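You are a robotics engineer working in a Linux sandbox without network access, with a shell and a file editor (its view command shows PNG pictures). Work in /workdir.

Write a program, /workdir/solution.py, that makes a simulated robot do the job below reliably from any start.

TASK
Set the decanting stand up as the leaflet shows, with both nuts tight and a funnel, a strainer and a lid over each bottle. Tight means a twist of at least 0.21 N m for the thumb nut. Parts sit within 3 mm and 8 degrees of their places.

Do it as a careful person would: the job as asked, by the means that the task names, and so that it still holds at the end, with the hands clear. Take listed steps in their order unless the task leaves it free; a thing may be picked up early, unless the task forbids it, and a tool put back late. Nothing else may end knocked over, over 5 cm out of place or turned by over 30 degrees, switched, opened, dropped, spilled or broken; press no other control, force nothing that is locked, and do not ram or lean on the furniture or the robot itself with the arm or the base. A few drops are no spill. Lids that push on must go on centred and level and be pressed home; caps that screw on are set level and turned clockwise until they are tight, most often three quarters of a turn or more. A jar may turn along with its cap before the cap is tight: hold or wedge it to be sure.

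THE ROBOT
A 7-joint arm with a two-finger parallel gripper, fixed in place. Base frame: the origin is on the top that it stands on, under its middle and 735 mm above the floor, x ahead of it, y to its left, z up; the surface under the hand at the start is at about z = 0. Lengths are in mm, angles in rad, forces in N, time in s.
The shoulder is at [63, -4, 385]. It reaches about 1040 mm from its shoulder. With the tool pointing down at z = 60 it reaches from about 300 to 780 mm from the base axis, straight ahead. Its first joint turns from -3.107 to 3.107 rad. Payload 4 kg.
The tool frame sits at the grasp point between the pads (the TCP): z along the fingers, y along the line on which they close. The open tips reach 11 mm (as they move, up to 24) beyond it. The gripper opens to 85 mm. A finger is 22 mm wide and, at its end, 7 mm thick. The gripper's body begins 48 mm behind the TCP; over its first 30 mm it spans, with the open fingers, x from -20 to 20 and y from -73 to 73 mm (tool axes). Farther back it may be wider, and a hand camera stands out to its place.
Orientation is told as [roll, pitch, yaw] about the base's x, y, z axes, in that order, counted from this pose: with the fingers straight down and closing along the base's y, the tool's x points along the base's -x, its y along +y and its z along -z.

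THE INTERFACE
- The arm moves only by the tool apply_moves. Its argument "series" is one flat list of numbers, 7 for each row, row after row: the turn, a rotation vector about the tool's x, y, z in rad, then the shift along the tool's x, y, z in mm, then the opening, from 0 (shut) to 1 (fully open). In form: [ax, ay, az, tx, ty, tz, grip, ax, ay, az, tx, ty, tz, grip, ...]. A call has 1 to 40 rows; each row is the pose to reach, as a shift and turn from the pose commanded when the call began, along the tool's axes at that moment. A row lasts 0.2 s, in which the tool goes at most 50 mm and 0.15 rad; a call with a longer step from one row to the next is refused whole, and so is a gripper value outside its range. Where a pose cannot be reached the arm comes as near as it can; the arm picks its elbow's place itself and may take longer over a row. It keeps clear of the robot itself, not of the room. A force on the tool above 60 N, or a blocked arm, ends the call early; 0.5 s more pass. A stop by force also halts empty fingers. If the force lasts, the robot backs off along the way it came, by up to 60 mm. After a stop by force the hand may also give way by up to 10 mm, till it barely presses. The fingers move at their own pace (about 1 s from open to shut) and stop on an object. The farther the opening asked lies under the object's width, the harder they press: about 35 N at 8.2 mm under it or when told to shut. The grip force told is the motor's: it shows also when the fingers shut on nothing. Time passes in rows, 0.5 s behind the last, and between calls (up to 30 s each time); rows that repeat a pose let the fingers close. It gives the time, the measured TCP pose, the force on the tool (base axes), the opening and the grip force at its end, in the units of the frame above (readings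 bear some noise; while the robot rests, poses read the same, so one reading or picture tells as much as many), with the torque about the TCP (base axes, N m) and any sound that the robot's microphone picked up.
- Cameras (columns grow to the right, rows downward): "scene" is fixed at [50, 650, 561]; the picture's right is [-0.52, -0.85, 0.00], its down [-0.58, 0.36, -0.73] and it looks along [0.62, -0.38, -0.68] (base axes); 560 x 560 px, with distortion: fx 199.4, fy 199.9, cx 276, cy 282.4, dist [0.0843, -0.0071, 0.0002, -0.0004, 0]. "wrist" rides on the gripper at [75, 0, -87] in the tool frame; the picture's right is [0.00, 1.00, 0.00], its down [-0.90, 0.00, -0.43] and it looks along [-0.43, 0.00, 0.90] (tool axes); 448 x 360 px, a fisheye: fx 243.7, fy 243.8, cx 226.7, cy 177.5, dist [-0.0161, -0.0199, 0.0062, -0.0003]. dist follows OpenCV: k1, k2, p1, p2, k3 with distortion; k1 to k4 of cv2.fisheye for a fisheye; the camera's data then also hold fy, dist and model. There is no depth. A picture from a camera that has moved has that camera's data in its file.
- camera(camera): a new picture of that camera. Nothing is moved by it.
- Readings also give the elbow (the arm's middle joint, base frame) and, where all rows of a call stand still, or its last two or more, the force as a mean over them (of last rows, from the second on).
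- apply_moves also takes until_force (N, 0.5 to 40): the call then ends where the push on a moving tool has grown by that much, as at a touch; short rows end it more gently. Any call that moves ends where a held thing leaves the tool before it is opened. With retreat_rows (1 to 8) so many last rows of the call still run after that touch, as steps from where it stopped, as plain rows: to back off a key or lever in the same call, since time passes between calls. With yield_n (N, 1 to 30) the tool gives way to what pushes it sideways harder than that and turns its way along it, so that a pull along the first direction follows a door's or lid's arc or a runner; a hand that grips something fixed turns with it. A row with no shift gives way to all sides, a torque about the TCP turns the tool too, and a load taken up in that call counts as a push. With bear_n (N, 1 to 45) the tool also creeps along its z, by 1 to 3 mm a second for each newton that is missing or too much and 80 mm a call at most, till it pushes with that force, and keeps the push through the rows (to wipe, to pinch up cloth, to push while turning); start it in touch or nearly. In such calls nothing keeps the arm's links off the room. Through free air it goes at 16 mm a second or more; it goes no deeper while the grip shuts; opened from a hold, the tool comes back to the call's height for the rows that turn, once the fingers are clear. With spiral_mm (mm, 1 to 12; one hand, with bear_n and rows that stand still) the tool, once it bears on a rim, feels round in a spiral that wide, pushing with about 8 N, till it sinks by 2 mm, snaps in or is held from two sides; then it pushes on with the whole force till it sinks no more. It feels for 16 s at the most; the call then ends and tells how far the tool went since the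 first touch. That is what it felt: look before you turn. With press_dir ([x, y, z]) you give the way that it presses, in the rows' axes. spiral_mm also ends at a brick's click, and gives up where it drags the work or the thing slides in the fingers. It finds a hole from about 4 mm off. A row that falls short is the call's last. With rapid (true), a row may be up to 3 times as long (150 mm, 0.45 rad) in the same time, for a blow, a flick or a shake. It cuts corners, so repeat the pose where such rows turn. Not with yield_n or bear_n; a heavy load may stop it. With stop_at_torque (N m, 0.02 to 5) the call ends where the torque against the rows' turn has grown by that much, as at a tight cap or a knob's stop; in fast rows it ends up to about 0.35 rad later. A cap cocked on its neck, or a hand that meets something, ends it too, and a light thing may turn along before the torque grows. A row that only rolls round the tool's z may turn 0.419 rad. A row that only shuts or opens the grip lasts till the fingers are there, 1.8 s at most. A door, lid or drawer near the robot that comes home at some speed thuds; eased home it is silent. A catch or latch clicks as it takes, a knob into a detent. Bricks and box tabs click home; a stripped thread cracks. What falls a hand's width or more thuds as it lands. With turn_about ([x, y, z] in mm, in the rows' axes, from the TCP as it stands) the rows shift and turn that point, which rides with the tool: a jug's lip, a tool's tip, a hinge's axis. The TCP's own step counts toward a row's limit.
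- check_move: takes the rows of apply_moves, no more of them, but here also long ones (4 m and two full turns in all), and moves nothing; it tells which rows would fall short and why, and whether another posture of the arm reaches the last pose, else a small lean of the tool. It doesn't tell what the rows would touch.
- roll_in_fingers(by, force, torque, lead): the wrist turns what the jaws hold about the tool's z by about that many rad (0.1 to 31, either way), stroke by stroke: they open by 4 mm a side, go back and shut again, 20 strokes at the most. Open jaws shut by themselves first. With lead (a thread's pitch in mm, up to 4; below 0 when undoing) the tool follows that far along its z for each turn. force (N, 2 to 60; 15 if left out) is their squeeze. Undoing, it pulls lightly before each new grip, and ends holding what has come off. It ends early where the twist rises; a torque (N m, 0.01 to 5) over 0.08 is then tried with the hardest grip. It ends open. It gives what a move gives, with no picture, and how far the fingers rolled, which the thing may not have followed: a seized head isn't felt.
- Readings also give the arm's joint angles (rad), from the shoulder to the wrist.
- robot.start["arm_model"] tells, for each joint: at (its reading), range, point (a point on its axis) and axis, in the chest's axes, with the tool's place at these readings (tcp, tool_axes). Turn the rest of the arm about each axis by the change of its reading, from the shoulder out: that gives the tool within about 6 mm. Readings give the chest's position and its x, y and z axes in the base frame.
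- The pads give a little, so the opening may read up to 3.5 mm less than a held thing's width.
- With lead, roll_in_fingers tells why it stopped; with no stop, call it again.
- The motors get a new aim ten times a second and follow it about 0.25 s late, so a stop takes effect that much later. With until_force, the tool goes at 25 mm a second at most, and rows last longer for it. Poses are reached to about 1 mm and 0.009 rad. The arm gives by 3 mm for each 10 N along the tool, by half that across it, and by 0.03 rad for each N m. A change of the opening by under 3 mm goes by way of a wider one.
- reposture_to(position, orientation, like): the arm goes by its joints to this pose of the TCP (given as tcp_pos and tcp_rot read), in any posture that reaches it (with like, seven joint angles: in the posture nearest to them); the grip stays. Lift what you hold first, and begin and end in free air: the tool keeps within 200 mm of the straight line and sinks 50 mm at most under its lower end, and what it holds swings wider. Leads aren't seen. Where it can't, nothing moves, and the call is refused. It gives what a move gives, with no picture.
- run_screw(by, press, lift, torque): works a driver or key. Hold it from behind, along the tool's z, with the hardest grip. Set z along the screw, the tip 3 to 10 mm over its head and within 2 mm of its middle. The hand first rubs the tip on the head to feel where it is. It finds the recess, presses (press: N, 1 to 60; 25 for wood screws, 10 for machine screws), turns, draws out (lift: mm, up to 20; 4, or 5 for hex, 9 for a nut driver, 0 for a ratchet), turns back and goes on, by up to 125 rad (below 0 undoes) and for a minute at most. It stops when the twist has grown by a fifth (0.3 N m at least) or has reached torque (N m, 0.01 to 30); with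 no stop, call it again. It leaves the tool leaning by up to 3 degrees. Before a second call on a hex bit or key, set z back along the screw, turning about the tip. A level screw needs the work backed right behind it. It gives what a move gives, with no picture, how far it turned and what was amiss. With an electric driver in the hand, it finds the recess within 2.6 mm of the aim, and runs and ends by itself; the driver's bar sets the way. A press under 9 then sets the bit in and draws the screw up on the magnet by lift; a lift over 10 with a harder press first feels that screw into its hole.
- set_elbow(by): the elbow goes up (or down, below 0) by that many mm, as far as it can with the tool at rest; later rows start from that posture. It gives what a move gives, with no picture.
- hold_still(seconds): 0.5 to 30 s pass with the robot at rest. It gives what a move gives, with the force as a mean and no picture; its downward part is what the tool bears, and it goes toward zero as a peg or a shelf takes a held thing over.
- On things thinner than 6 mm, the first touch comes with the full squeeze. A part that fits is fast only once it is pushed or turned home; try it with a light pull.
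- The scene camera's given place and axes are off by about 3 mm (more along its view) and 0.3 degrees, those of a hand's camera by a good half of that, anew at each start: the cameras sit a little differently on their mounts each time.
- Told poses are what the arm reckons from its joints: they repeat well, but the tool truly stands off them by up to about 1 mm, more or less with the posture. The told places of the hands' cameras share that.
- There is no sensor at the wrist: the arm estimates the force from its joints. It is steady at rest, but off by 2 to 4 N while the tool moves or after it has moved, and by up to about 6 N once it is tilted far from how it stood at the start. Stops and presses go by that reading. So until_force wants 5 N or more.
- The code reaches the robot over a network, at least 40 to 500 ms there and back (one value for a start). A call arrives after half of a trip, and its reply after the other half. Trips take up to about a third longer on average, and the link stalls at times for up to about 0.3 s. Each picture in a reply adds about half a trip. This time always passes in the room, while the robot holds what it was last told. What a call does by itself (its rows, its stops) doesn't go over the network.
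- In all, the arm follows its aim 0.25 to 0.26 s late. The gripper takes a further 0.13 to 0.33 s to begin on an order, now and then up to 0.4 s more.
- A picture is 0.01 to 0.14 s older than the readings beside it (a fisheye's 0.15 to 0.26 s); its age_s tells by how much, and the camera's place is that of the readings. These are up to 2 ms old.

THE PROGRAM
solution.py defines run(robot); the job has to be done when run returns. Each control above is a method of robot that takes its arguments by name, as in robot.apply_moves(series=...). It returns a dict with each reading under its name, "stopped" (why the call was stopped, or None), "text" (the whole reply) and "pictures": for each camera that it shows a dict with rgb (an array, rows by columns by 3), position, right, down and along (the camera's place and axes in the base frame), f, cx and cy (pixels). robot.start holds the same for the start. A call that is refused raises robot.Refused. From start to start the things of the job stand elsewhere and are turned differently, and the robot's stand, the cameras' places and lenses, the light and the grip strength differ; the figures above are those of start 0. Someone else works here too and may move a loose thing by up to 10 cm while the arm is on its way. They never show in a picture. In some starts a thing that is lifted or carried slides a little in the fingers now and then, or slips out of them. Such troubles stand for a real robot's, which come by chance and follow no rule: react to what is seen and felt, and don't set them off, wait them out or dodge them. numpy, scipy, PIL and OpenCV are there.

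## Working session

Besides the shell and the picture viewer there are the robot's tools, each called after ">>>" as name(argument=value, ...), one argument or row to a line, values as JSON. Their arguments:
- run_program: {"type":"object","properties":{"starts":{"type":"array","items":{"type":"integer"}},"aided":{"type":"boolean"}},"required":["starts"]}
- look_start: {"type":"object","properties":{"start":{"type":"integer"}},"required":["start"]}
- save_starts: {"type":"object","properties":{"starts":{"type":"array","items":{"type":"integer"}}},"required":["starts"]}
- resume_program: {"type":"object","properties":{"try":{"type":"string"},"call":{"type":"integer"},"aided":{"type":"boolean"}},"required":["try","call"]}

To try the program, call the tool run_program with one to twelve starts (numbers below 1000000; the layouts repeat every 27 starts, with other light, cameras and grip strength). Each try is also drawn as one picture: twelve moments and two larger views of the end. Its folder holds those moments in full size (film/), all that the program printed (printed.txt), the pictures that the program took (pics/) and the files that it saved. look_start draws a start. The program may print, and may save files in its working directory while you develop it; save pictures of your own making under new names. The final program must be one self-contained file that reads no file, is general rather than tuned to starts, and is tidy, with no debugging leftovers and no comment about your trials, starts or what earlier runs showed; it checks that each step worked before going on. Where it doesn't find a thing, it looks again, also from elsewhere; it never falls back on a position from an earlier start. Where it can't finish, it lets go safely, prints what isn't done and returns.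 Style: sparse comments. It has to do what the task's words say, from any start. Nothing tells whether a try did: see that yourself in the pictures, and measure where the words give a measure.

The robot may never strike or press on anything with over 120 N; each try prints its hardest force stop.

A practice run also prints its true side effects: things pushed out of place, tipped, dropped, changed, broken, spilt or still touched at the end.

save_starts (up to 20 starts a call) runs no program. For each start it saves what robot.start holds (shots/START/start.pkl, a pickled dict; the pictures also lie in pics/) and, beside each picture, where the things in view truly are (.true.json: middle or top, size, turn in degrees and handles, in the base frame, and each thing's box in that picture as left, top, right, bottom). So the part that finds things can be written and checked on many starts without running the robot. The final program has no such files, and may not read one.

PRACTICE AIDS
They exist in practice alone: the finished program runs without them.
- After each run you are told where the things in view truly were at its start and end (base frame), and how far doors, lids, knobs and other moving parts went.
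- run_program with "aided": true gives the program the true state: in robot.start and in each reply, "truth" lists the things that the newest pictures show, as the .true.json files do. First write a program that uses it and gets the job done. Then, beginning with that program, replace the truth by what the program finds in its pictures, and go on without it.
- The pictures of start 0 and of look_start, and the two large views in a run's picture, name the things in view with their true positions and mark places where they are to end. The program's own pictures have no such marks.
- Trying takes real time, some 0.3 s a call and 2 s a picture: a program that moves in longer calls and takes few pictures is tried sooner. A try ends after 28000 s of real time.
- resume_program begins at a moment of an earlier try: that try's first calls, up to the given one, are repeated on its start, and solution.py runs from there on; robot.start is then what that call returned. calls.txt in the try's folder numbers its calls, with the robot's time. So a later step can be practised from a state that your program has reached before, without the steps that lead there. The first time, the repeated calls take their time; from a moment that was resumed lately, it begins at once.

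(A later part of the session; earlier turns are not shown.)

```bash
cd /workdir && cat src/h_plan.py src/i_job.py
```

```text
# ---------------------------------------------------------------- grips and places

Grip = collections.namedtuple('Grip', 'T width wide cost')
Plan = collections.namedtuple('Plan', 'cost grip spin goal')

# For round parts: bands (lower end, upper end, width, cost) with holds (height on the axis, depth behind the tips).
BANDS = {
    BOTTLE: [((0, 60, 28, 0), [(50, 14), (52, 8), (38, 11), (26, 11), (38, 6)])],
    SLEEVE: [((0, 102, 18, 0), [(88, 14), (80, 7), (55, 7)])],
    NUT: [((4, 14, 30, 0), [(9, 6.5), (9, 4.5), (10, 3), (9, 11)])],
    FUNNEL: [((40, 62, 42, 0), [(53, 8), (54, 4), (51, 14)])],
    STRAINER: [((0, 29, 37, 0), [(25, 3.4), (22, 5), (17, 6), (15, 13)])],
    LID: [((10, 22, 14, 0), [(17, 5), (18, 3), (17, 1.5)]), ((7, 10, 40, 1.5), [(8.5, 4), (8.5, 9)])],
}
SEAT = {NEST: 10, BOTTLE: 13, SLEEVE: 14, BAR: 116, NUT: 131, FUNNEL: 84, STRAINER: 126, LID: 149}
ENTRY = {NEST: 14, BOTTLE: 26, SLEEVE: POST_TOP, BAR: POST_TOP, NUT: POST_TOP, FUNNEL: 124, STRAINER: 146, LID: 155}
BEARER = {NEST: BASE, BOTTLE: NEST, SLEEVE: BASE, BAR: BASE, NUT: BASE, FUNNEL: BAR, STRAINER: FUNNEL, LID: STRAINER}
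LYING = {BOTTLE: np.pi / 2, SLEEVE: np.pi / 2, STRAINER: np.pi / 2, NUT: np.pi / 2, FUNNEL: 1.2}
TIGHT_NUT, APPROACH, HOVER = 124, 55, 28


def hold(anchor, lean, width, depth, yaw=0):
    axes = turn(Z * yaw) @ turn(Y * lean) @ OUTWARD
    return pose(anchor - axes[:, 2] * (tip_reach(width) - depth), axes)


def clear_of_own(shape, T, width):
    x, y, z = moved(inverse(T), shape.skin).T
    fingers = (abs(y) > width / 2 + .8) & (abs(x) < 12) & (z < tip_reach(width) + 1)
    return not (fingers | (abs(x) < 24) & (z < -42) | (z < -72)).any()


@functools.lru_cache(None)
def grips(shape):
    """The ways to hold a shape, best first: the tool's pose in the shape's frame."""
    found = []
    if shape.round:
        for (low, high, width, cost), holds in BANDS[shape]:
            for (rank, (height, depth)), lean in itertools.product(enumerate(holds), np.radians(np.arange(-180, 180, 11.25))):
                T = hold(height * Z, lean, width, depth)
                x, _, z = moved(inverse(T), np.outer(span(low, high, .5), Z)).T
                touch = np.sum((abs(x) < 11) & (z < tip_reach(width))) / 2
                if touch > min(5, high - low - 1) and clear_of_own(shape, T, width):
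                    merit = cost + .15 * rank + abs(lean) * (3 if shape is NUT else 1.2) + max(8 - touch, 0) / 3
                    found += [Grip(T, width, width + 18, merit), Grip(T, width, width + 8, merit + .6)]
    else:
        width, height = 2 * shape.high[1], shape.high[2] / 2
        for lean, x, depth in itertools.product(np.radians(np.arange(-40, 41, 10)), (0, -20, 20), (7, 5, 2.5, 0)):
            merit = 1 + 2 * abs(lean) + abs(x) / 30 + (7 - depth) / 6
            found.append(Grip(hold(np.array([x, 0, height]), lean, width, depth), width, width + 14, merit))
        web, depth = (41.5, 7.5) if shape is NEST else (44.5, 10)
        for lean in (0, -.15, .15):
            found.append(Grip(hold(shape.high[2] * Z, lean, web, depth, np.pi / 2), web, 54, 4 * abs(lean)))
    return sorted(found, key=lambda grip: grip.cost)


def spins(shape):
    """The turns about its own axis that leave the shape the same."""
    return pose(np.zeros(3), turn(np.outer(np.arange(0, TAU, TAU / 36 if shape.round else np.pi), Z)))


def placing_costs(shape, grip, goal, heights, base):
    """The tool poses that set a held shape at the goal, and their costs. The camera should overlook the base."""
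    poses = goal @ spins(shape) @ grip.T
    costs = heights.cost(poses, grip.width, release_width(grip)) + strain(pose(Z * 90) @ poses) / 3
    if base:
        costs += norm((moved(poses, 60 * X) - base.centre)[:, :2]) / 200
    return poses, costs


def release_width(grip):
    return min(grip.wide, grip.width + 9)


def plans(part, goals, heights, base=None):
    """Ways to take the part and set it at one of the goals, (pose, cost), best first."""
    found, turned = [], spins(part.shape)
    for grip in grips(part.shape):
        if found and grip.cost > min(plan.cost for plan in found) - .5 and len(found) > 12:
            break
        taking = heights.cost(part.T @ turned @ grip.T, grip.wide, grip.width)
        if np.isfinite(taking).any():
            placing, goal = min((extra + placing_costs(part.shape, grip, T, heights, base)[1].min(), k)
                                for k, (T, extra) in enumerate(goals))
            found += [Plan(grip.cost + taking[k] + placing, grip, turned[k], goal)
                      for k in np.argsort(taking)[:8:2] if np.isfinite(taking[k] + placing)]
    return sorted(found, key=lambda plan: plan.cost)


def squared(measured, planned):
    """A part's pose in the tool's frame once the closing fingers have centred it."""
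    T = planned.copy()
    T[[0, 2], 3] += (moved(measured, inverse(planned)[:3, 3]))[[0, 2]]
    return T


def spare_places(shape, scene, heights):
    """Poses on free parts of the table, within easy reach, and their costs."""
    spots = grid(np.arange(-100, 700, 20.), np.arange(-500, 600, 20.), [0])
    spots = spots[scene.on_bench(spots) & (abs(norm((spots - SHOULDER)[:, :2]) - 450) < 110)]
    room = np.full(len(spots), 0.)
    for radius in range(10, 140, 10):
        around = spots[:, None] + radius * heading(span(0, TAU, 10 / radius))
        free = (heights.levels[1][heights.index(around)] <= (0 if radius < shape.radius + 15 else radius / 2)).all(1)
        room += 10 * (free & (room == radius - 10) & scene.on_bench(around).all(1))
    merit = room - abs(norm((spots - SHOULDER)[:, :2]) - 480) / 6 - norm(spots - scene.stand()[0].centre) / 20
    goals = []
    for _ in range(3):
        spot = spots[merit.argmax()]
        merit[norm(spots - spot) < 120] = -np.inf
        inward = unit((SHOULDER - spot) * [1, 1, 0])
        goals.append((pose(spot, turn(Z * np.arctan2(inward[0], -inward[1]))), 0))
        if shape in LYING:
            axes = tipped(inward * np.sin(LYING[shape]) + Z * np.cos(LYING[shape]))
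            low = (shape.skin - shape.centre) @ axes[2]
            goals.append((pose(spot - Z * low.min() - axes @ shape.centre, axes), 4))
    return goals


def overhead(spot, height):
    """The tool pose from which the camera looks down on a spot, leaning out to far ones."""
    way = (spot - SHOULDER) * [1, 1, 0]
    axes = turn(Z * np.arctan2(way[1], way[0])) @ OUTWARD @ turn(Y * (np.clip((norm(way) - 560) / 650, 0, .6) + .1))
    ray = axes @ [-.2, 0, 1]
    place = spot + ray * height / ray[2] - axes @ [75, 0, -87]
    return pose(place + unit(way) * max(310 - (place - SHOULDER) @ unit(way), 0), axes)


def vantages(target, heights, opening, distances=(210, 250, 300, 360), rolls=(0, -.8, .8, -1.6, 1.6, -2.3, 2.3), apart=60):
    """Pairs of tool poses from which the camera overlooks the target, best first."""
    options = grid(distances, (0, .25, .5, .75), rolls, (0, -.35, .35))
    distance, lean, roll, bank = options.T
    bearing = turn(Z * np.arctan2(*(target - SHOULDER)[1::-1]))
    axes = bearing @ turn(np.outer(bank, X) - np.outer(lean, Y)) @ turn(np.outer(roll, Z)) @ OUTWARD
    eyes = target - distance[:, None] * (axes @ unit(np.array([-.17, 0, 1])))
    pairs = pose(eyes - axes @ [75, 0, -87], axes)[:, None] @ pose(np.outer(np.unique([-apart, apart]), Y))
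    costs = strain(pairs).mean(1) + distance / 100
    order = np.argsort(costs)[:min(80, np.isfinite(costs).sum())]
    for k in order:
        eyes = moved(pairs[k], np.array([75., 0, -87]))
        line = target + np.linspace(.2, 1, 25)[:, None, None] * (eyes - target)
        hidden = (line[..., 2] < heights.levels[1][heights.index(line)]).any(0)
        costs[k] += 100 * (heights.hand_gaps(pairs[k], opening)[2].min() < 20) + 1.5 * hidden.sum()
    return [pairs[k] for k in order[np.argsort(costs[order])] if costs[k] < 100]


# ---------------------------------------------------------------- the job

class Job:
    def __init__(self, robot):
        self.arm, self.scene = Arm(robot), Scene()
        self.grip = None

    # Looking

    def look_from(self, T):
        self.arm.travel(T, Heights(self.scene), exact=False)
        return self.arm.look()

    def inspect(self, place, **options):
        """Two close views of a place."""
        pairs = vantages(place, Heights(self.scene), self.arm.opening, **options)
        if not pairs:
            raise Setback('there is no clear place to look from')
        return [self.look_from(T) for T in sorted(pairs[0], key=self.arm.off)]

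    def scan(self, shift=0, height=350):
        """Views of the whole bench from above."""
        rows = (-280, -80) if not shift else (-380, -190, 0)
        spots = [(x + shift, y, 0) for k, x in enumerate(range(430, -400, -160)) for y in rows[::(-1) ** k]]
        spots = [spot for spot in moved(self.scene.bench, spots) if norm((spot - SHOULDER)[:2]) > 170]
        return [self.look_from(overhead(spot, height)) for spot in spots]

    def survey(self):
        arm, scene = self.arm, self.scene
        arm.go(pose(Z * (370 - arm.tool[2, 3])) @ arm.tool)
        facing, views = to_polar(arm.tool, 0)[0], []
        for offset in (.8, 0, -.8, -1.4, -.4, .4, 1.2):
            axes = turn(Z * min(facing + offset, 1.65)) @ OUTWARD
            views.append(self.look_from(pose(SHOULDER + axes @ [400, 0, 5], axes @ turn(.55 * Y))))
            if len(views) > 2 and scene.find_leaflet(views):
                break
        else:
            raise Setback('the leaflet was not found')
        views += self.scan()
        scene.survey(views)
        self.confirm(views)
        if scene.missing():
            views += self.scan(shift=80, height=300)
            scene.survey(views)
            self.confirm(views)
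        self.find(BASE)
        views = [self.inspect(scene.stand()[0].centre - 40 * Z, rolls=[roll], apart=0)[0] for roll in (-2.3, -.8, .8, 2.3)]
        scene.calibrate(views)

    def confirm(self, views):
        """Looks closely at doubtful finds, and takes the next best for those that prove wrong."""
        scene = self.scene
        for _ in range(8):
            doubtful = [thing for thing in scene.loose(BASE, *STEPS) if support(thing, views, scene.things)[0] < .5
                        and thing not in scene.confirmed]
            if not doubtful:
                return
            thing = doubtful[0]
            if not scene.measure(thing, self.inspect(thing.centre)):
                scene.ruled_out.append(thing)
                scene.find(views, least=.33)

    def find(self, shape):
        """Makes sure that a loose part of that shape is known: looks where it was last, then everywhere."""
        scene = self.scene
        for attempt in range(3):
            if scene.loose(shape):
                return
            if attempt == 0 and shape in scene.last_seen:
                place = scene.last_seen[shape] * [1, 1, 0]
                views = self.inspect(place, distances=(300, 360), apart=90)
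                scene.find(views, around=place, reach=260)
            elif attempt:
                views = self.scan(shift=80 * (attempt - 1), height=300)
                scene.find(views, least=.5)
                scene.find(views, least=.36)
        if not scene.loose(shape):
            raise Setback(f'no {shape.name} was found')

    def locate(self, shape):
        """A loose part of that shape, freshly measured, and the views of it."""
        for _ in range(4):
            self.find(shape)
            part = min(self.scene.loose(shape), key=lambda thing: norm(thing.centre - self.arm.tool[:3, 3]))
            place = part.centre
            views = self.inspect(place)
            present = self.scene.measure(part, views)
            self.scene.review(views, place)
            if present and part in self.scene.things:
                return part, views
        raise Setback(f'the {shape.name} could not be made out')

    # Taking and setting down

    def homes(self, shape):
        """The free places of that shape, in the base's frame."""
        offset = 0 if shape in (NEST, BAR) else POST_X if shape in (SLEEVE, NUT) else BOTTLE_X
        taken = [thing.home[0, 3] for thing in self.scene.all(shape) if thing.home is not None]
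        return [pose([x, 0, SEAT[shape]]) for x in sorted({-offset, offset}) if x not in taken]

    def bearer(self, shape, home):
        return min((thing for thing in self.scene.stand() if thing.shape is BEARER[shape]),
                   key=lambda thing: 0 if thing.home is None else abs(thing.home[0, 3] - home[0, 3]))

    def seat(self, shape, home):
        """The pose of a home, lined up with the part that bears it."""
        bearer = self.bearer(shape, home)
        T = bearer.T if bearer.home is None else bearer.T @ inverse(bearer.home)
        return pose([*(T @ home)[:2, 3], home[2, 3]], turn(Z * yaw_of(T)))

    def take(self, part, views, goals):
        """Picks the part up with a grip that suits one of the goals. Returns whether there is such a grip."""
        arm, scene = self.arm, self.scene
        heights, base = Heights(scene, [part]), scene.stand()[0]
        for plan in plans(part, goals, heights, base)[:8]:
            self.grip, local = plan.grip, plan.spin @ plan.grip.T
            above = part.T @ local @ pose(-APPROACH * Z)
            if plan.cost < goals[0][1] + 9 and arm.can_reach([above, part.T @ local], heights):
                break
        else:
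            return False
        arm.travel(above, Heights(scene))
        arm.open_to(self.grip.wide)
        view, before = arm.look(), Thing(part.shape, part.T)
        if support(part, [view], scene.things)[0] < .15:
            raise Setback(f'the {part.shape.name} is not where it was')
        level = part.tilt < .03
        fit([([part], play(1.5, .3, .002 if level else .03, .01))], [view, view] + views, scene.things, (3, 2))
        target = part.T @ local
        arm.settle(target @ pose(-28 * Z), 1)
        if arm.go(target, 4, until_force=8) and arm.off(target) > 2 or arm.settle(target, .8) > 2.5:
            arm.go(above)
            raise Setback(f'the fingers did not get round the {part.shape.name}')
        arm.open_to(0)
        if abs(arm.opening - self.grip.width + .7) > 3:
            arm.open_to(self.grip.wide)
            arm.go(above)
            raise Setback(f'the {part.shape.name} was not gripped as planned')
        scene.last_seen[part.shape] = part.centre
        part.T, part.held, arm.load = squared(inverse(arm.tool) @ part.T, inverse(local)), True, part
        arm.go(pose(25 * Z) @ arm.tool, 8)
        return True

    def weigh_up(self, view):
        """Measures how the load sits in the fingers."""
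        load, things = self.arm.load, self.scene.things
        others = [thing for thing in things if thing is not load]
        trials = []
        for shift, lean, reaches in ((0, 0, (4, 2, 2)), (1, 0, (9, 5, 3, 2)), (1, -.2, (9, 5, 3, 2)), (1, .2, (9, 5, 3, 2))):
            trial = Thing(load.shape, pose(axes=turn(Y * lean)) @ load.T, held=True)
            spread = (4, 1, 4, .02, .15, .03) if shift else (1.2, 1, .7, .005, .01, .015)
            fit([([trial], spread)], [view], others, reaches)
            trials.append((support(trial, [view], others)[0] - .07 * shift, trial.T))
        share, load.T = max(trials, key=lambda trial: trial[0])
        if share < .2:
            raise Setback(f'the {load.shape.name} has turned in the fingers')

    def carry(self, goal, clearance):
        """Brings the load that far above the goal."""
        arm, heights = self.arm, Heights(self.scene)
        grip = self.grip._replace(T=inverse(arm.load.T))
        poses, costs = placing_costs(arm.load.shape, grip, goal, heights, self.scene.stand()[0])
        for k in np.argsort(costs)[:12:2 if arm.load.shape.round else 1]:
            above = pose(Z * clearance) @ poses[k]
            if np.isfinite(costs[k]) and arm.can_reach([above, poses[k]], heights):
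                return arm.travel(above, heights)
        raise Setback(f'the {arm.load.shape.name} cannot be set down as it is held')

    def aim(self, goal):
        """The tool pose nearest to the present one that has the load at the goal."""
        load = self.arm.load
        turned = pose(np.zeros(3), turn(np.outer(np.arange(0, TAU, .002 if load.shape.round else np.pi), Z)))
        poses = goal @ turned @ inverse(load.T)
        return poses[np.sum(poses[:, :3, :3] * self.arm.tool[:3, :3], (1, 2)).argmax()]

    def release(self, goal, home=None):
        arm, load = self.arm, self.arm.load
        arm.load, load.T, load.held, load.home = None, goal, False, home
        arm.open_to(release_width(self.grip))
        arm.go(arm.tool @ pose(-APPROACH * Z), 14)
        arm.open_to(85)

    def set_aside(self):
        """Sets the load down on a free part of the table."""
        arm, heights = self.arm, Heights(self.scene)
        self.weigh_up(arm.look())
        grip = self.grip._replace(T=inverse(arm.load.T))
        goals = spare_places(arm.load.shape, self.scene, heights)
        goal = min(goals, key=lambda g: g[1] + placing_costs(arm.load.shape, grip, g[0], heights, None)[1].min())[0]
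        self.carry(goal, 30)
        self.weigh_up(arm.look())
        target = self.aim(goal)
        arm.settle(pose(8 * Z) @ target, 1)
        arm.go(pose(-2 * Z) @ target, 1, until_force=5)
        self.release(goal)

    # Fitting

    def align(self, home):
        """Measures the load against the stand. Returns the tool pose that seats it."""
        arm, scene = self.arm, self.scene
        view = arm.look()
        self.weigh_up(view)
        if scene.track_stand([view]) < .25:
            raise Setback('the stand is not where it was')
        bearer = self.bearer(arm.load.shape, home)
        if bearer.home is not None:
            fit([([bearer], play(.7, .2, .002, .005))], [view], scene.things, (2, 2))
        return self.aim(self.seat(arm.load.shape, home))

    def lower(self, target, depth):
        """Feels its way from above the entry to the seat. Returns how far above the seat it was stopped."""
        arm = self.arm
        arm.settle(pose(Z * (depth + 6)) @ target)
        levels = np.r_[np.arange(depth + 5, depth - 6, -1.5), np.arange(depth - 8, 4, -5), np.arange(4, -4, -1.5)]
        for _ in range(3):
            gap = arm.tool[2, 3] - target[2, 3]
            ahead = np.unique(levels[(levels < gap - .5) & (levels > -4)])[::-1]
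            if gap < 1 or not len(ahead):
                break
            arm.follow(pose(np.outer(ahead, Z)) @ target, until_force=7)
            if arm.tool[2, 3] - target[2, 3] > gap - 2:
                break
        return arm.tool[2, 3] - target[2, 3]

    def insert(self):
        arm, heights, shape = self.arm, Heights(self.scene), self.arm.load.shape
        base, grip, depth = self.scene.stand()[0], self.grip._replace(T=inverse(arm.load.T)), ENTRY[shape] - SEAT[shape]
        home = min(self.homes(shape), key=lambda T: placing_costs(shape, grip, self.seat(shape, T), heights, base)[1].min())
        self.carry(self.seat(shape, home), depth + HOVER)
        for attempt in range(5):
            target = self.align(home)
            above = pose(Z * (depth + HOVER)) @ target
            if arm.off(above) > 4:
                arm.settle(above, 1)
                target = self.align(home)
            if self.lower(target, depth) < 2:
                return self.release(self.seat(shape, home), home)
            arm.go(above, 14)
        raise Setback(f'the {shape.name} does not go in')

    def check(self, part, views):
        """Takes a fitted part as loose again unless the views show it in its place."""
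        others = [thing for thing in self.scene.things if thing is not part]
        fit([([part], play(1.5, .3, .005, .01))], views, others, (3, 2))
        if support(part, views, others)[0] < .25:
            part.home = None
            raise Setback(f'the {part.shape.name} is not seated')

    def install(self, shape):
        """Fits one part. Where no grip serves both to take and to fit it, it is first set down nearby."""
        for _ in range(3):
            part, views = self.locate(shape)
            if self.take(part, views, [(self.seat(shape, home), 0) for home in self.homes(shape)]):
                self.insert()
                self.check(part, [self.arm.look()])
                return part
            if not self.take(part, views, spare_places(shape, self.scene, Heights(self.scene, [part]))):
                break
            self.set_aside()
        raise Setback(f'there is no way to grip the {shape.name}')

    def tighten(self, nut):
        arm, scene = self.arm, self.scene
        heights = Heights(scene, [nut])
        poses = nut.T @ spins(NUT) @ hold(9 * Z, 0, 30, 4)
        target = poses[heights.cost(poses, 40).argmin()]
        arm.travel(target @ pose(-APPROACH * Z), Heights(scene))
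        arm.open_to(44)
        view = arm.look()
        scene.track_stand([view], 1)
        fit([([nut], play(1, .3, .002))], [view], scene.things, (3, 2))
        target[:2, 3] = nut.centre[:2]
        arm.settle(target @ pose(-20 * Z))
        arm.go(target, 4, until_force=8)
        arm.settle(target)
        for _ in range(5):
            arm.read(arm.robot.roll_in_fingers(by=31, force=15, torque=.35, lead=1.25))
            print(arm.reply['text'])
            if arm.reply['stopped'] or 'twist' in arm.reply['text']:
                break
        arm.asked = arm.opening
        arm.go(arm.tool @ pose(-APPROACH * Z), 14)
        arm.open_to(85)
        nut.home = pose([nut.home[0, 3], 0, TIGHT_NUT])
        nut.T = self.seat(NUT, nut.home)

    def recover(self):
        """Empties the hand and lifts it clear."""
        arm, scene = self.arm, self.scene
        if arm.load and arm.opening > 6:
            try:
                self.set_aside()
            except Setback:
                pass
        if arm.load:
            scene.lose(arm.load, arm.tool[:3, 3])
            arm.load = None
        arm.open_to(85)

    def attempt(self, step, *arguments):
        for tries_left in range(5, -1, -1):
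            try:
                return step(*arguments)
            except Setback as setback:
                print('Setback:', setback)
                self.recover()
                if not tries_left:
                    raise


def run(robot):
    job, done = Job(robot), 0
    try:
        job.survey()
        for shape in STEPS:
            part = job.attempt(job.install, shape)
            if shape is NUT:
                job.attempt(job.tighten, part)
            done += 1
        print('The stand is set up.')
    except Setback as setback:
        print(f'Stopped, as {setback}. Not done:', ', '.join(shape.name for shape in STEPS[done:]))
    job.arm.go(pose(Z * 60) @ job.arm.tool)
```

```bash
cd /workdir && cat dev/hook.py dev/dv.py tmp/ov.py tmp/f2.py; ls runs
```

```text
import pickle as _pk, time as _tm, sys as _sys, traceback as _tb, os as _os
np.set_printoptions(precision=1, suppress=True, linewidth=200)
_LOG = open('log.txt', 'a', buffering=1); _T0 = _tm.time(); _S = dict(job=None, n=0, calls=0)
_os.makedirs('v', exist_ok=True)
_print = print
def log(*a):
    j = _S['job']
    _print(f"[{_tm.time()-_T0:4.0f} c{_S['calls']} t{j.arm.reply['t'] if j and 't' in j.arm.reply else 0:.0f}]", *a, file=_LOG)
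def print(*a):
    log('PRINT', *a); _print(*[str(x)[:150] for x in a])
def _name(sh): return next(k for k, v in globals().items() if v is sh and k.isupper())
def _state(j): return dict(things=[(_name(t.shape), t.T.copy(), t.held, t.home) for t in j.scene.things], bench=j.scene.bench, mount=j.arm.mount.T, told=j.arm.mount.told)
def _d(x):
    if isinstance(x, Thing): return f"{x.shape.name}@{x.centre}" + (f"T{np.degrees(x.tilt):.0f}" if x.tilt > .02 and not x.held else '')
    if isinstance(x, Shape): return x.name
    if isinstance(x, np.ndarray) and x.shape == (4, 4): return f"{x[:3,3]}t{np.degrees(np.arccos(min(abs(x[2,2]),1))):.0f}"
    if isinstance(x, View): return f'v{x.n}'
    if isinstance(x, (list, tuple)): return '[' + ' '.join(_d(y) for y in x[:3]) + ('..]' if len(x) > 3 else ']')
    if isinstance(x, float): return f'{x:.2f}'
    return '' if isinstance(x, Heights) else str(x)
def _trace(cls, name, after=None):
    f = getattr(cls, name)
    def g(s, *a, **k):
        args = ' '.join(_d(x) for x in a)
        try: r = f(s, *a, **k)
        except Setback as e: log(name, args, 'SETBACK', e); raise
        log(name, args, '->', _d(r), after(s, *a) if after else ''); return r
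    setattr(cls, name, g)
class _Rob:
    def __init__(s, r): s.r, s.start, s.Refused = r, r.start, r.Refused
    def __getattr__(s, k):
        f = getattr(s.r, k)
        def g(**kw):
            _S['calls'] += 1; r = f(**kw)
            if k == 'camera': _S['pic'] = r
            elif k == 'check_move':
                if 'fall short' in r['text']: log('check_move', r['text'][:260].replace('\n', ' '))
            elif r.get('stopped') or k != 'apply_moves': log(k, r.get('stopped'), r['tcp_pos'], 'F', r['contact_force'])
            return r
        return g
_look = Arm.look
def _look2(s):
    v = _look(s); v.n = _S['n']; _S['n'] += 1; r = _S['pic']
    _pk.dump(dict(pic=r['pictures']['wrist'], opening=s.opening, truth=r.get('truth'), call=_S['calls'], **_state(_S['job'])), open(f'v/{v.n}.pkl', 'wb')); return v
Arm.look = _look2
_init = Job.__init__
def _init2(s, robot): _init(s, _Rob(robot)); _S['job'] = s
Job.__init__ = _init2
_sup = support
def support(*a):
    r = _sup(*a); _S['sup'] = r; return r
_trace(Job, 'survey', lambda s: ' '.join(_d(t) for t in s.scene.things[1:]) + f" mount {(s.arm.mount.T-s.arm.mount.told)[:3,3]}")
_trace(Scene, 'survey', lambda s, v: ' '.join(_d(t) for t in s.things[1:]))
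_trace(Scene, 'measure', lambda s, p, v: _d(p) + f' {support(p, v, s.things)[0]:.2f}')
_trace(Scene, 'lose'); _trace(Scene, 'track_stand', lambda s, *a: f'{s.stand()[0].T[:3,3]} {np.degrees(yaw_of(s.stand()[0].T)):.1f}')
_trace(Job, 'take', lambda s, *a: f"tool {_d(s.arm.tool)} o{s.arm.opening} lean{np.degrees(np.arccos(-s.grip.T[2,2])) if s.grip else 0:.0f} q{s.arm.joints}")
_trace(Job, 'weigh_up', lambda s, v: f'{_d(s.arm.load.T)} {support(s.arm.load, [v], s.scene.things)[0]:.2f}')
_trace(Job, 'align', lambda s, h: _d(s.arm.tool))
_trace(Job, 'lower', lambda s, t, d: f"err {(s.arm.tool-t)[:3,3]} F{s.arm.reply['contact_force']}")
_trace(Job, 'check', lambda s, p, v: _d(p) + f" {_S['sup'][0]:.2f}")
for _n in ('set_aside', 'tighten', 'recover', 'install'): _trace(Job, _n)
_trav = Arm.travel
def _trav2(s, target, h, **k):
    try: _trav(s, target, h, **k)
    finally:
        if s.off(target) > 5: log('travel short', _d(target), _d(s.tool), round(s.off(target)), s.joints)
Arm.travel = _trav2
_run = run
def run(robot):
    try: _run(robot)
    except Exception: log(_tb.format_exc()); raise
    finally:
        import resource; log('END cpu', round(_tm.process_time()), 'MB', resource.getrusage(0).ru_maxrss // 1000)
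import pickle,sys,time,json
sys.path.insert(0,'/workdir/dev')
from core import *
np.set_printoptions(precision=2,suppress=True,linewidth=170)
NAMES={'steel stand base':'BASE','bottle nest':'NEST','funnel bar':'BAR','spacer sleeve':'SLEEVE','open frosted bottle':'BOTTLE','cup funnel':'FUNNEL','strainer cup':'STRAINER','dust lid':'LID','thumb nut':'NUT','first decanting stand parts board':'PEG_BOARD','second decanting stand parts board':'TUBE_BOARD'}
import core
def load(run,opening=85):
    S=[s for s in pickle.load(open(f'/workdir/runs/{run}/shots.pkl','rb')) if 'wrist' in s['pictures']]
    told=inverse(pose(*S[0]['pose']))@camera_pose(S[0]['pictures']['wrist'])
    m=Mount(told)
    V=[View(s['pictures']['wrist'],m,s.get('opening',opening)) for s in S]
    for v,s in zip(V,S): v.tag=s['tag']; v.truth=s.get('truth',[])
    return V
def truths(V):
    d={}
    for v in V:
        for t in v.truth: d[(t['name'],tuple(t['centre']))]=t
    return list(d.values())
def things_of(ts):
    out=[]
    for t in ts:
        if t['name'] in NAMES:
            sh=getattr(core,NAMES[t['name']]); c=np.array(t['centre'],float); R=turn(Z*np.radians(t['yaw']))
            if 'board' in t['name']: c[2]=4
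            th=Thing(sh,pose(c-R@sh.centre,R)); th.truth=t; out.append(th)
    return out
def overlay(v,things,k=2,box=None,mask=True,others=None):
    im=cv2.resize(v.rgb[...,::-1],None,fx=k,fy=k,interpolation=cv2.INTER_CUBIC)
    if mask:
        cs,_=cv2.findContours(cv2.resize(v.free.astype('u1'),None,fx=k,fy=k,interpolation=0),cv2.RETR_LIST,cv2.CHAIN_APPROX_NONE); cv2.drawContours(im,cs,-1,(255,0,255),1)
    for t in things:
        if not in_view(t,v): continue
        p,uv,n,w=visible_edges(t,v,things if others is None else others)
        for a in (uv+.5)*k-.5: cv2.circle(im,(int(a[0]*8),int(a[1]*8)),8 if k>2.5 else 4,(0,255,0),-1,cv2.LINE_AA,3)
    if box is not None:
        c=v.project(box[0]); h=box[1]; pad=int(400*k)
        im=cv2.copyMakeBorder(im,pad,pad,pad,pad,0); x,y=(c*k).astype(int)+pad; h=int(h*k); im=im[y-h:y+h,x-h:x+h]
    return im
def sheet(ims,cols,name='a'):
    ims=list(ims)
    while len(ims)%cols: ims.append(ims[0]*0)
    cv2.imwrite(f'/workdir/tmp/{name}.png',np.vstack([np.hstack(ims[i:i+cols]) for i in range(0,len(ims),cols)]))
def shot(run,n,after=1):
    """view n of a run, and the scene as it was when view n+after was taken"""
    import glob
    d=pickle.load(open(glob.glob(f'/workdir/runs/{run}*')[0]+f'/v/{n}.pkl','rb'))
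    try: e=pickle.load(open(glob.glob(f'/workdir/runs/{run}*')[0]+f'/v/{n+after}.pkl','rb'))
    except Exception: e=d
    m=Mount(d['told']); m.T=e['mount']; v=View(d['pic'],m,d['opening']); v.truth=d['truth'] or []; v.n=n; v.call=d['call']
    S=Scene(); S.bench=e['bench']; S.things=[Thing(getattr(core,a),T,h,home) for a,T,h,home in e['things']]
    return v,S
def held(S): return next((t for t in S.things if t.held),None)
import sys; sys.path.insert(0,'/workdir/dev')
from dv import *
run=sys.argv[1]; idx=eval(sys.argv[2]); k=float(sys.argv[3]); cols=int(sys.argv[4]); box=eval(sys.argv[5]) if len(sys.argv)>5 else (0,0,448,360); after=int(sys.argv[6]) if len(sys.argv)>6 else 1
ims=[]
for n in idx:
    v,S=shot(run,abs(n),after); im=overlay(v,S.things[1:] if n>=0 else [],k,None,False,S.things); im=im[int(box[1]*k):int(box[3]*k),int(box[0]*k):int(box[2]*k)].copy()
    cv2.putText(im,str(abs(n)),(4,16),0,.5,(0,255,255),1); ims.append(im)
sheet(ims,cols)
import sys,glob; sys.path.insert(0,'/workdir/dev')
from dv import *
V=[]
for f in sorted(glob.glob('shots/*/start.pkl')):
    d=pickle.load(open(f,'rb'))
    class R: start=d
    a=Arm(R); v=View(d['pictures']['wrist'],a.mount,85); v.free[:]=True; v.s=f.split('/')[1]; v.colours=None; V.append(v)
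print(len(V),np.std([v.mount.told[:3,3] for v in V],0),np.mean([v.mount.told[:3,3] for v in V],0))
class Lines(Solid):
    def __init__(s,p):
        h,t,tip,back,front=p; P=[];T=[]
        for sg in (-1,1):
            for a,b in (((front,h,tip),(back,h,tip)),((back,h,tip),(back,h,tip-24)),((front,h+1,tip),(front,t,tip)),((front,t,tip),(front,t,tip-7))):
                a,b=np.array(a)*[1,sg,1],np.array(b)*[1,sg,1]; n=int(norm(b-a)/1.5); P.append(a+np.outer((np.arange(n)+.5)/n,b-a)); T.append(np.tile(unit(b-a),(n,1)))
        s.skin=np.vstack(P); s.T=np.vstack(T)
    def outline(s,eye): return s.skin,s.T,np.ones(len(s.skin))
    def hides(s,p,e): return np.zeros(len(p),bool)
def mk(p): return Thing(Shape('p','black',Lines(p)),pose(),True)
p=np.array([42.7,50,7.,-11,11])
def score(t):
    s=0
    for v in V:
        _,uv,nr,w=visible_edges(t,v,[]); o,st=v.edges_across(uv,nr,2); s+=np.mean((st*np.exp(-.5*(o/.6)**2)).max(1))
    return s/len(V)
for it in range(5):
    t=mk(p); D=[]
    for v in V:
        v.mount.T=v.mount.told.copy(); fit([([t],(1e-3,)*3+(1e-6,)*3)],[v],[],(10,6,3,2),(2,2,3,.003,.003,.003)); D.append(np.r_[(v.mount.T-v.mount.told)[:3,3],1000*turn_of(v.mount.told[:3,:3].T@v.mount.T[:3,:3])])
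    D=np.array(D); print(p,'mean',D.mean(0),'sd',D.std(0),round(score(t),3))
    for v in V: v.mount.T[:3,3]-=D.mean(0)[:3]
    m=D.mean(0); p+=[0,0,-m[2],-m[0],-m[0]]
    for k in (0,1,3,4,2):
        e=np.eye(5)[k]; p=p+e*max(np.arange(-.6,.61,.15),key=lambda d:score(mk(p+e*d)))
print({v.s:d[:3].round(1).tolist() for v,d in zip(V,D) if v.s in '4 10 13 15 5 6 8 12 14 17 19 2 21 24 26 7 9'.split()})
v=V[0]; sheet([overlay(v,[t],5,None,False)[170*5:320*5,70*5:380*5]],1)
003_start2
004_start4
005_start3
006_start4
007_start4
008_start4
009_start10
009_start13
009_start15
009_start5
009_start6
009_start8
010_start12
010_start14
010_start17
010_start19
010_start2
010_start21
010_start24
010_start26
010_start7
010_start9
011_start4
012_start4
013_start4
014_start4
```

```bash
cd /workdir && export OPENBLAS_NUM_THREADS=1 && time python3 tmp/f2.py; cut -c1-210 runs/013_start4/log.txt | head -60
```

```text
73 [0.74 0.74 0.19] [ 75.13   0.   -87.86]
[ 42.7  50.    7.  -11.   11. ] mean [-0.09  0.35 -3.36 -0.38  0.16  0.06] sd [1.72 1.23 1.84 0.3  0.39 0.45] 0.687
[ 42.7   49.4   10.21 -10.61  10.49] mean [-0.    0.35 -0.3  -0.11  0.19  0.14] sd [1.73 1.22 1.84 0.32 0.41 0.42] 0.784
[ 42.7   49.55  10.21 -10.61  10.34] mean [ 0.07  0.35 -0.19 -0.04  0.18  0.14] sd [1.73 1.22 1.81 0.31 0.4  0.38] 0.78
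[ 42.7   49.7    9.95 -10.53   9.67] mean [ 0.12  0.35 -0.33 -0.1   0.18  0.07] sd [1.72 1.22 1.85 0.32 0.41 0.5 ] 0.778
[ 42.7   50.3   10.28 -10.65   9.1 ] mean [-0.04  0.35 -0.13 -0.12  0.19  0.1 ] sd [1.75 1.22 1.86 0.35 0.42 0.64] 0.85
{'10': [-0.9, 2.2, -0.9], '12': [-0.9, 1.3, -0.1], '13': [-1.1, -1.4, -2.7], '14': [1.3, 1.7, 0.9], '15': [0.4, 1.1, -0.0], '17': [-0.7, 1.2, -2.3], '19': [-0.2, 1.1, -1.8], '2': [2.5, 0.2, 2.3], '21': [0.1, 1.8, 2.7], '24': [-2.2, -0.6, 1.3], '26': [1.9, -1.3, -1.0], '4': [-2.4, 2.1, 2.0], '5': [-2.7, 0.0, -0.5], '6': [-1.8, 1.5, 0.2], '7': [0.1, -1.4, -2.1], '8': [0.2, 1.5, -1.2], '9': [1.4, 1.5, -3.7]}
[  69 c31 t47] survey [v0 v1 v2..] -> None leaflet@[362.2 503.4  45.9]T61 board@[544.5 332.   24.4] board@[ 32.1 331.4  12.3] nest@[ 78.9 253.7  16. ] lid@[348.7 177.2  11. ] lid@[265.7 409.1  11. ] nut@[-60.1 
[  93 c38 t87] set_elbow None [290.0, 260.2, 149.1] F [-2.0, 1.2, -0.7]
[  99 c41 t94] survey  -> None leaflet@[362.2 503.4  45.9]T61 board@[546.6 330.1  24.6] board@[ 32.1 331.4  12.3] nest@[ 78.8 251.6  16. ] lid@[349.2 174.   11. ] lid@[266.6 407.3  11. ] nut@[-60.1 497.7   7. ]
[ 107 c45 t103] measure nest@[ 78.8 251.6  16. ] [v19 v20] -> True nest@[ 79.2 252.   16.3] 0.87
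[ 119 c56 t118] apply_moves stopped in row 5: the held thing left the tool; the commanded pose is now the measured one [79.3, 251.5, 64.5] F [-0.8, -1.1, -1.2]
[ 119 c56 t120] take nest@[ 79.2 252.   16.3] [v19 v20] [[[284.2 297.2  10. ]t0 0]] SETBACK the nest slipped out of the fingers
[ 119 c56 t120] install nest SETBACK the nest slipped out of the fingers
[ 119 c56 t120] PRINT Setback: the nest slipped out of the fingers
[ 119 c56 t120] lose nest@[ 0.   0.  22.9] [ 79.3 251.5  64.5] -> None 
[ 121 c57 t122] recover  -> None 
[ 134 c65 t133] measure nest@[ 77.9 252.1  16.6] [v24 v25] -> True nest@[ 77.6 252.1  16.6] 0.82
[ 147 c73 t146] take nest@[ 77.6 252.1  16.6] [v24 v25] [[[284.2 297.2  10. ]t0 0]] -> True tool [ 78.2 253.6  64.5]t8 o42.0 lean9 q[1.473, 0.778, -0.054, 2.353, 0.332, 0.164, -0.258]
[ 153 c76 t151] weigh_up v27 -> None [ 2.   0.1 30.3]t9 0.78
[ 153 c76 t151] track_stand [v27] -> 0.64 [284.3 296.8   0.9] -2.9
[ 153 c76 t151] align [ 0.  0. 10.]t0 -> [284.3 299.4  40.3]t9 [284.6 298.2  72.4]t9
[ 160 c81 t156] apply_moves stopped in row 11: the force on the tool changed by as much as was asked; the commanded pose now lies on the row's line, as far along as the tool got [284.5, 299.4, 41.8] F [-1.1, 0.
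[ 162 c82 t159] apply_moves stopped in row 4: the force on the tool changed by as much as was asked; the commanded pose now lies on the row's line, as far along as the tool got [284.6, 299.5, 42.0] F [-0.4, 0.7
[ 162 c82 t160] lower [284.3 299.4  40.3]t9 4 -> 1.69 err [0.3 0.1 1.7] F[-0.4, 0.7, 1.5]
[ 168 c86 t165] check nest@[284.2 296.8  18. ] [v28] -> None nest@[283.7 295.8  18.4] 0.79
[ 168 c86 t165] install nest -> nest@[283.7 295.8  18.4] 
[ 174 c90 t171] measure bottle@[610.6 377.6  48. ] [v29 v30] -> True bottle@[605.8 375.1  48.3] 0.66
[ 184 c98 t183] take bottle@[605.8 375.1  48.3] [v29 v30] [[[252.8 297.4  13. ]t0 0] [[314.7 294.2  13. ]t0 0]] -> True tool [605.5 375.   93.7]t0 o27.6 lean0 q[0.602, 1.155, -0.002, 0.916, 0.007, 1.065, -0.079
[ 191 c101 t188] weigh_up v32 -> None [-0.8  0.4 59.1]t0 0.62
[ 191 c101 t188] track_stand [v32] -> 0.82 [283.3 296.9   0.7] -2.7
[ 191 c101 t188] align [31.  0. 13.]t0 -> [314.1 295.8  72.1]t0 [313.6 295.3 113.7]t0
[ 199 c106 t193] apply_moves stopped in row 10: the force on the tool changed by as much as was asked; the commanded pose now lies on the row's line, as far along as the tool got [314.5, 295.6, 82.1] F [-0.6, 0
[ 202 c107 t196] apply_moves stopped in row 10: the force on the tool changed by as much as was asked; the commanded pose now lies on the row's line, as far along as the tool got [314.3, 296.2, 72.4] F [-0.8, 0
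[ 202 c107 t198] lower [314.1 295.8  72.1]t0 13 -> 0.35 err [0.2 0.4 0.3] F[-0.8, 0.5, 1.0]
[ 208 c111 t203] check bottle@[313.3 294.9  53. ] [v33] -> None bottle@[312.  295.7  53.1] 0.63
[ 208 c111 t203] install bottle -> bottle@[312.  295.7  53.1] 
[ 214 c115 t209] measure bottle@[647.9 230.7  48. ] [v34 v35] -> True bottle@[645.2 230.   48.4] 0.69
[ 228 c127 t225] take bottle@[645.2 230.   48.4] [v34 v35] [[[251.4 297.9  13. ]t0 0]] -> True tool [644.9 230.3  92.9]t0 o28.3 lean0 q[0.375, 1.08, 0.01, 1.103, -0.014, 0.958, -0.014]
[ 235 c130 t231] weigh_up v37 -> None [ 0.1  0.1 58.2]t0 0.66
[ 235 c130 t231] track_stand [v37] -> 0.69 [284.3 297.1   0.4] -2.9
[ 235 c130 t231] align [-31.   0.  13.]t0 -> [252.7 299.3  71.2]t0 [251.  296.2 111.5]t0
[ 240 c133 t234] apply_moves stopped in row 9: the force on the tool changed by as much as was asked; the commanded pose now lies on the row's line, as far along as the tool got [252.8, 299.2, 82.3] F [-2.3, -1
[ 242 c134 t237] apply_moves stopped in row 4: the force on the tool changed by as much as was asked; the commanded pose now lies on the row's line, as far along as the tool got [252.8, 299.2, 82.2] F [-2.3, 0.
[ 242 c134 t238] lower [252.7 299.3  71.2]t0 13 -> 11.04 err [ 0.1 -0.1 11. ] F[-2.3, 0.1, -0.5]
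[ 245 c136 t240] weigh_up v38 -> None [ 0.3  0.5 57.8]t0 0.70
[ 245 c136 t240] track_stand [v38] -> 0.76 [284.2 297.2   0.3] -2.8
[ 245 c136 t240] align [-31.   0.  13.]t0 -> [252.2 299.6  70.8]t0 [252.6 299.4 112.5]t0
[ 252 c141 t244] apply_moves stopped in row 8: the force on the tool changed by as much as was asked; the commanded pose now lies on the row's line, as far along as the tool got [252.9, 299.6, 82.4] F [-1.6, -0
[ 253 c142 t247] apply_moves stopped in row 4: the force on the tool changed by as much as was asked; the commanded pose now lies on the row's line, as far along as the tool got [252.5, 299.1, 82.2] F [-1.0, -0
[ 253 c142 t248] lower [252.2 299.6  70.8]t0 13 -> 11.44 err [ 0.3 -0.5 11.4] F[-1.0, -0.1, 0.4]
[ 257 c144 t250] weigh_up v39 -> None [ 0.4  0.6 57.5]t0 0.66
[ 257 c144 t250] track_stand [v39] -> 0.77 [284.2 296.9   0.2] -2.8
[ 257 c144 t250] align [-31.   0.  13.]t0 -> [252.1 299.3  70.5]t0 [251.3 299.7 112.1]t0
[ 261 c146 t251] apply_moves stopped in row 8: the force on the tool changed by as much as was asked; the commanded pose now lies on the row's line, as far along as the tool got [252.5, 298.7, 83.2] F [-1.0, -0
[ 265 c147 t253] apply_moves stopped in row 10: the force on the tool changed by as much as was asked; the commanded pose now lies on the row's line, as far along as the tool got [252.3, 298.8, 73.2] F [-0.3, -
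[ 267 c148 t256] apply_moves stopped in row 3: the force on the tool changed by as much as was asked; the commanded pose now lies on the row's line, as far along as the tool got [252.3, 299.0, 73.2] F [0.4, -2.
[ 267 c148 t257] lower [252.1 299.3  70.5]t0 13 -> 2.70 err [ 0.2 -0.3  2.7] F[0.4, -2.5, 2.0]
[ 270 c150 t259] weigh_up v40 -> None [ 0.3  0.7 57.4]t0 0.65
[ 270 c150 t259] track_stand [v40] -> 0.74 [284.2 296.9   0. ] -2.8
[ 270 c150 t259] align [-31.   0.  13.]t0 -> [252.1 299.4  70.4]t0 [251.5 301.  111.1]t1
[ 279 c155 t264] apply_moves stopped in row 14: the force on the tool changed by as much as was asked; the commanded pose now lies on the row's line, as far along as the tool got [252.2, 299.0, 73.4] F [-2.3, -
[ 281 c156 t267] apply_moves stopped in row 4: the force on the tool changed by as much as was asked; the commanded pose now lies on the row's line, as far along as the tool got [252.4, 298.7, 73.5] F [0.1, -2.
[ 281 c156 t269] lower [252.1 299.4  70.4]t0 13 -> 3.12 err [ 0.3 -0.7  3.1] F[0.1, -2.1, -0.1]
[ 284 c158 t270] weigh_up v41 -> None [ 0.3  0.7 57.3]t1 0.66
[ 285 c158 t270] track_stand [v41] -> 0.76 [284.4 297.1   0. ] -2.8
[ 285 c158 t270] align [-31.   0.  13.]t0 -> [252.  299.6  70.3]t1 [251.5 300.4 110.9]t1
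real	0m17.762s
user	0m16.468s
sys	0m0.580s
```

View /workdir/start0/pics/000_scene.png

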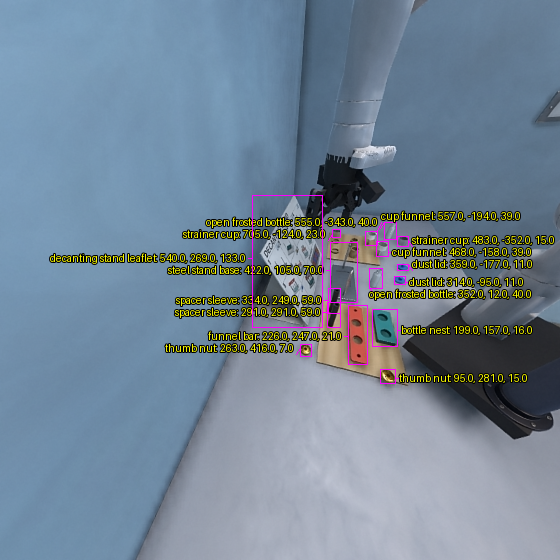

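View /workdir/tmp/a.png

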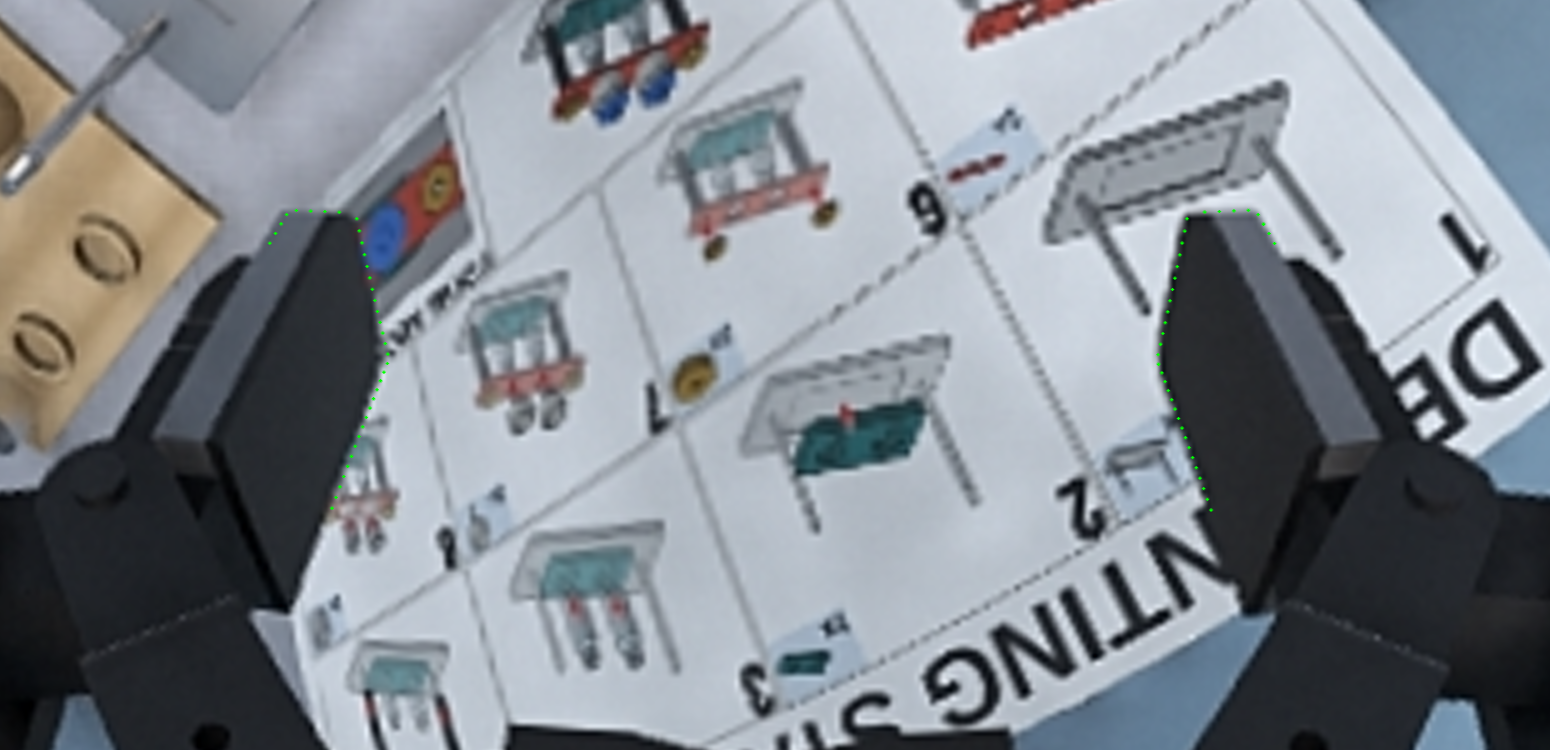

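```bash
cd /workdir && export OPENBLAS_NUM_THREADS=1 && python3 tmp/ov.py 013 '[-32,32,-37,37]' 4 2 '(130,90,330,260)' 1
```

```text
(no output)
```

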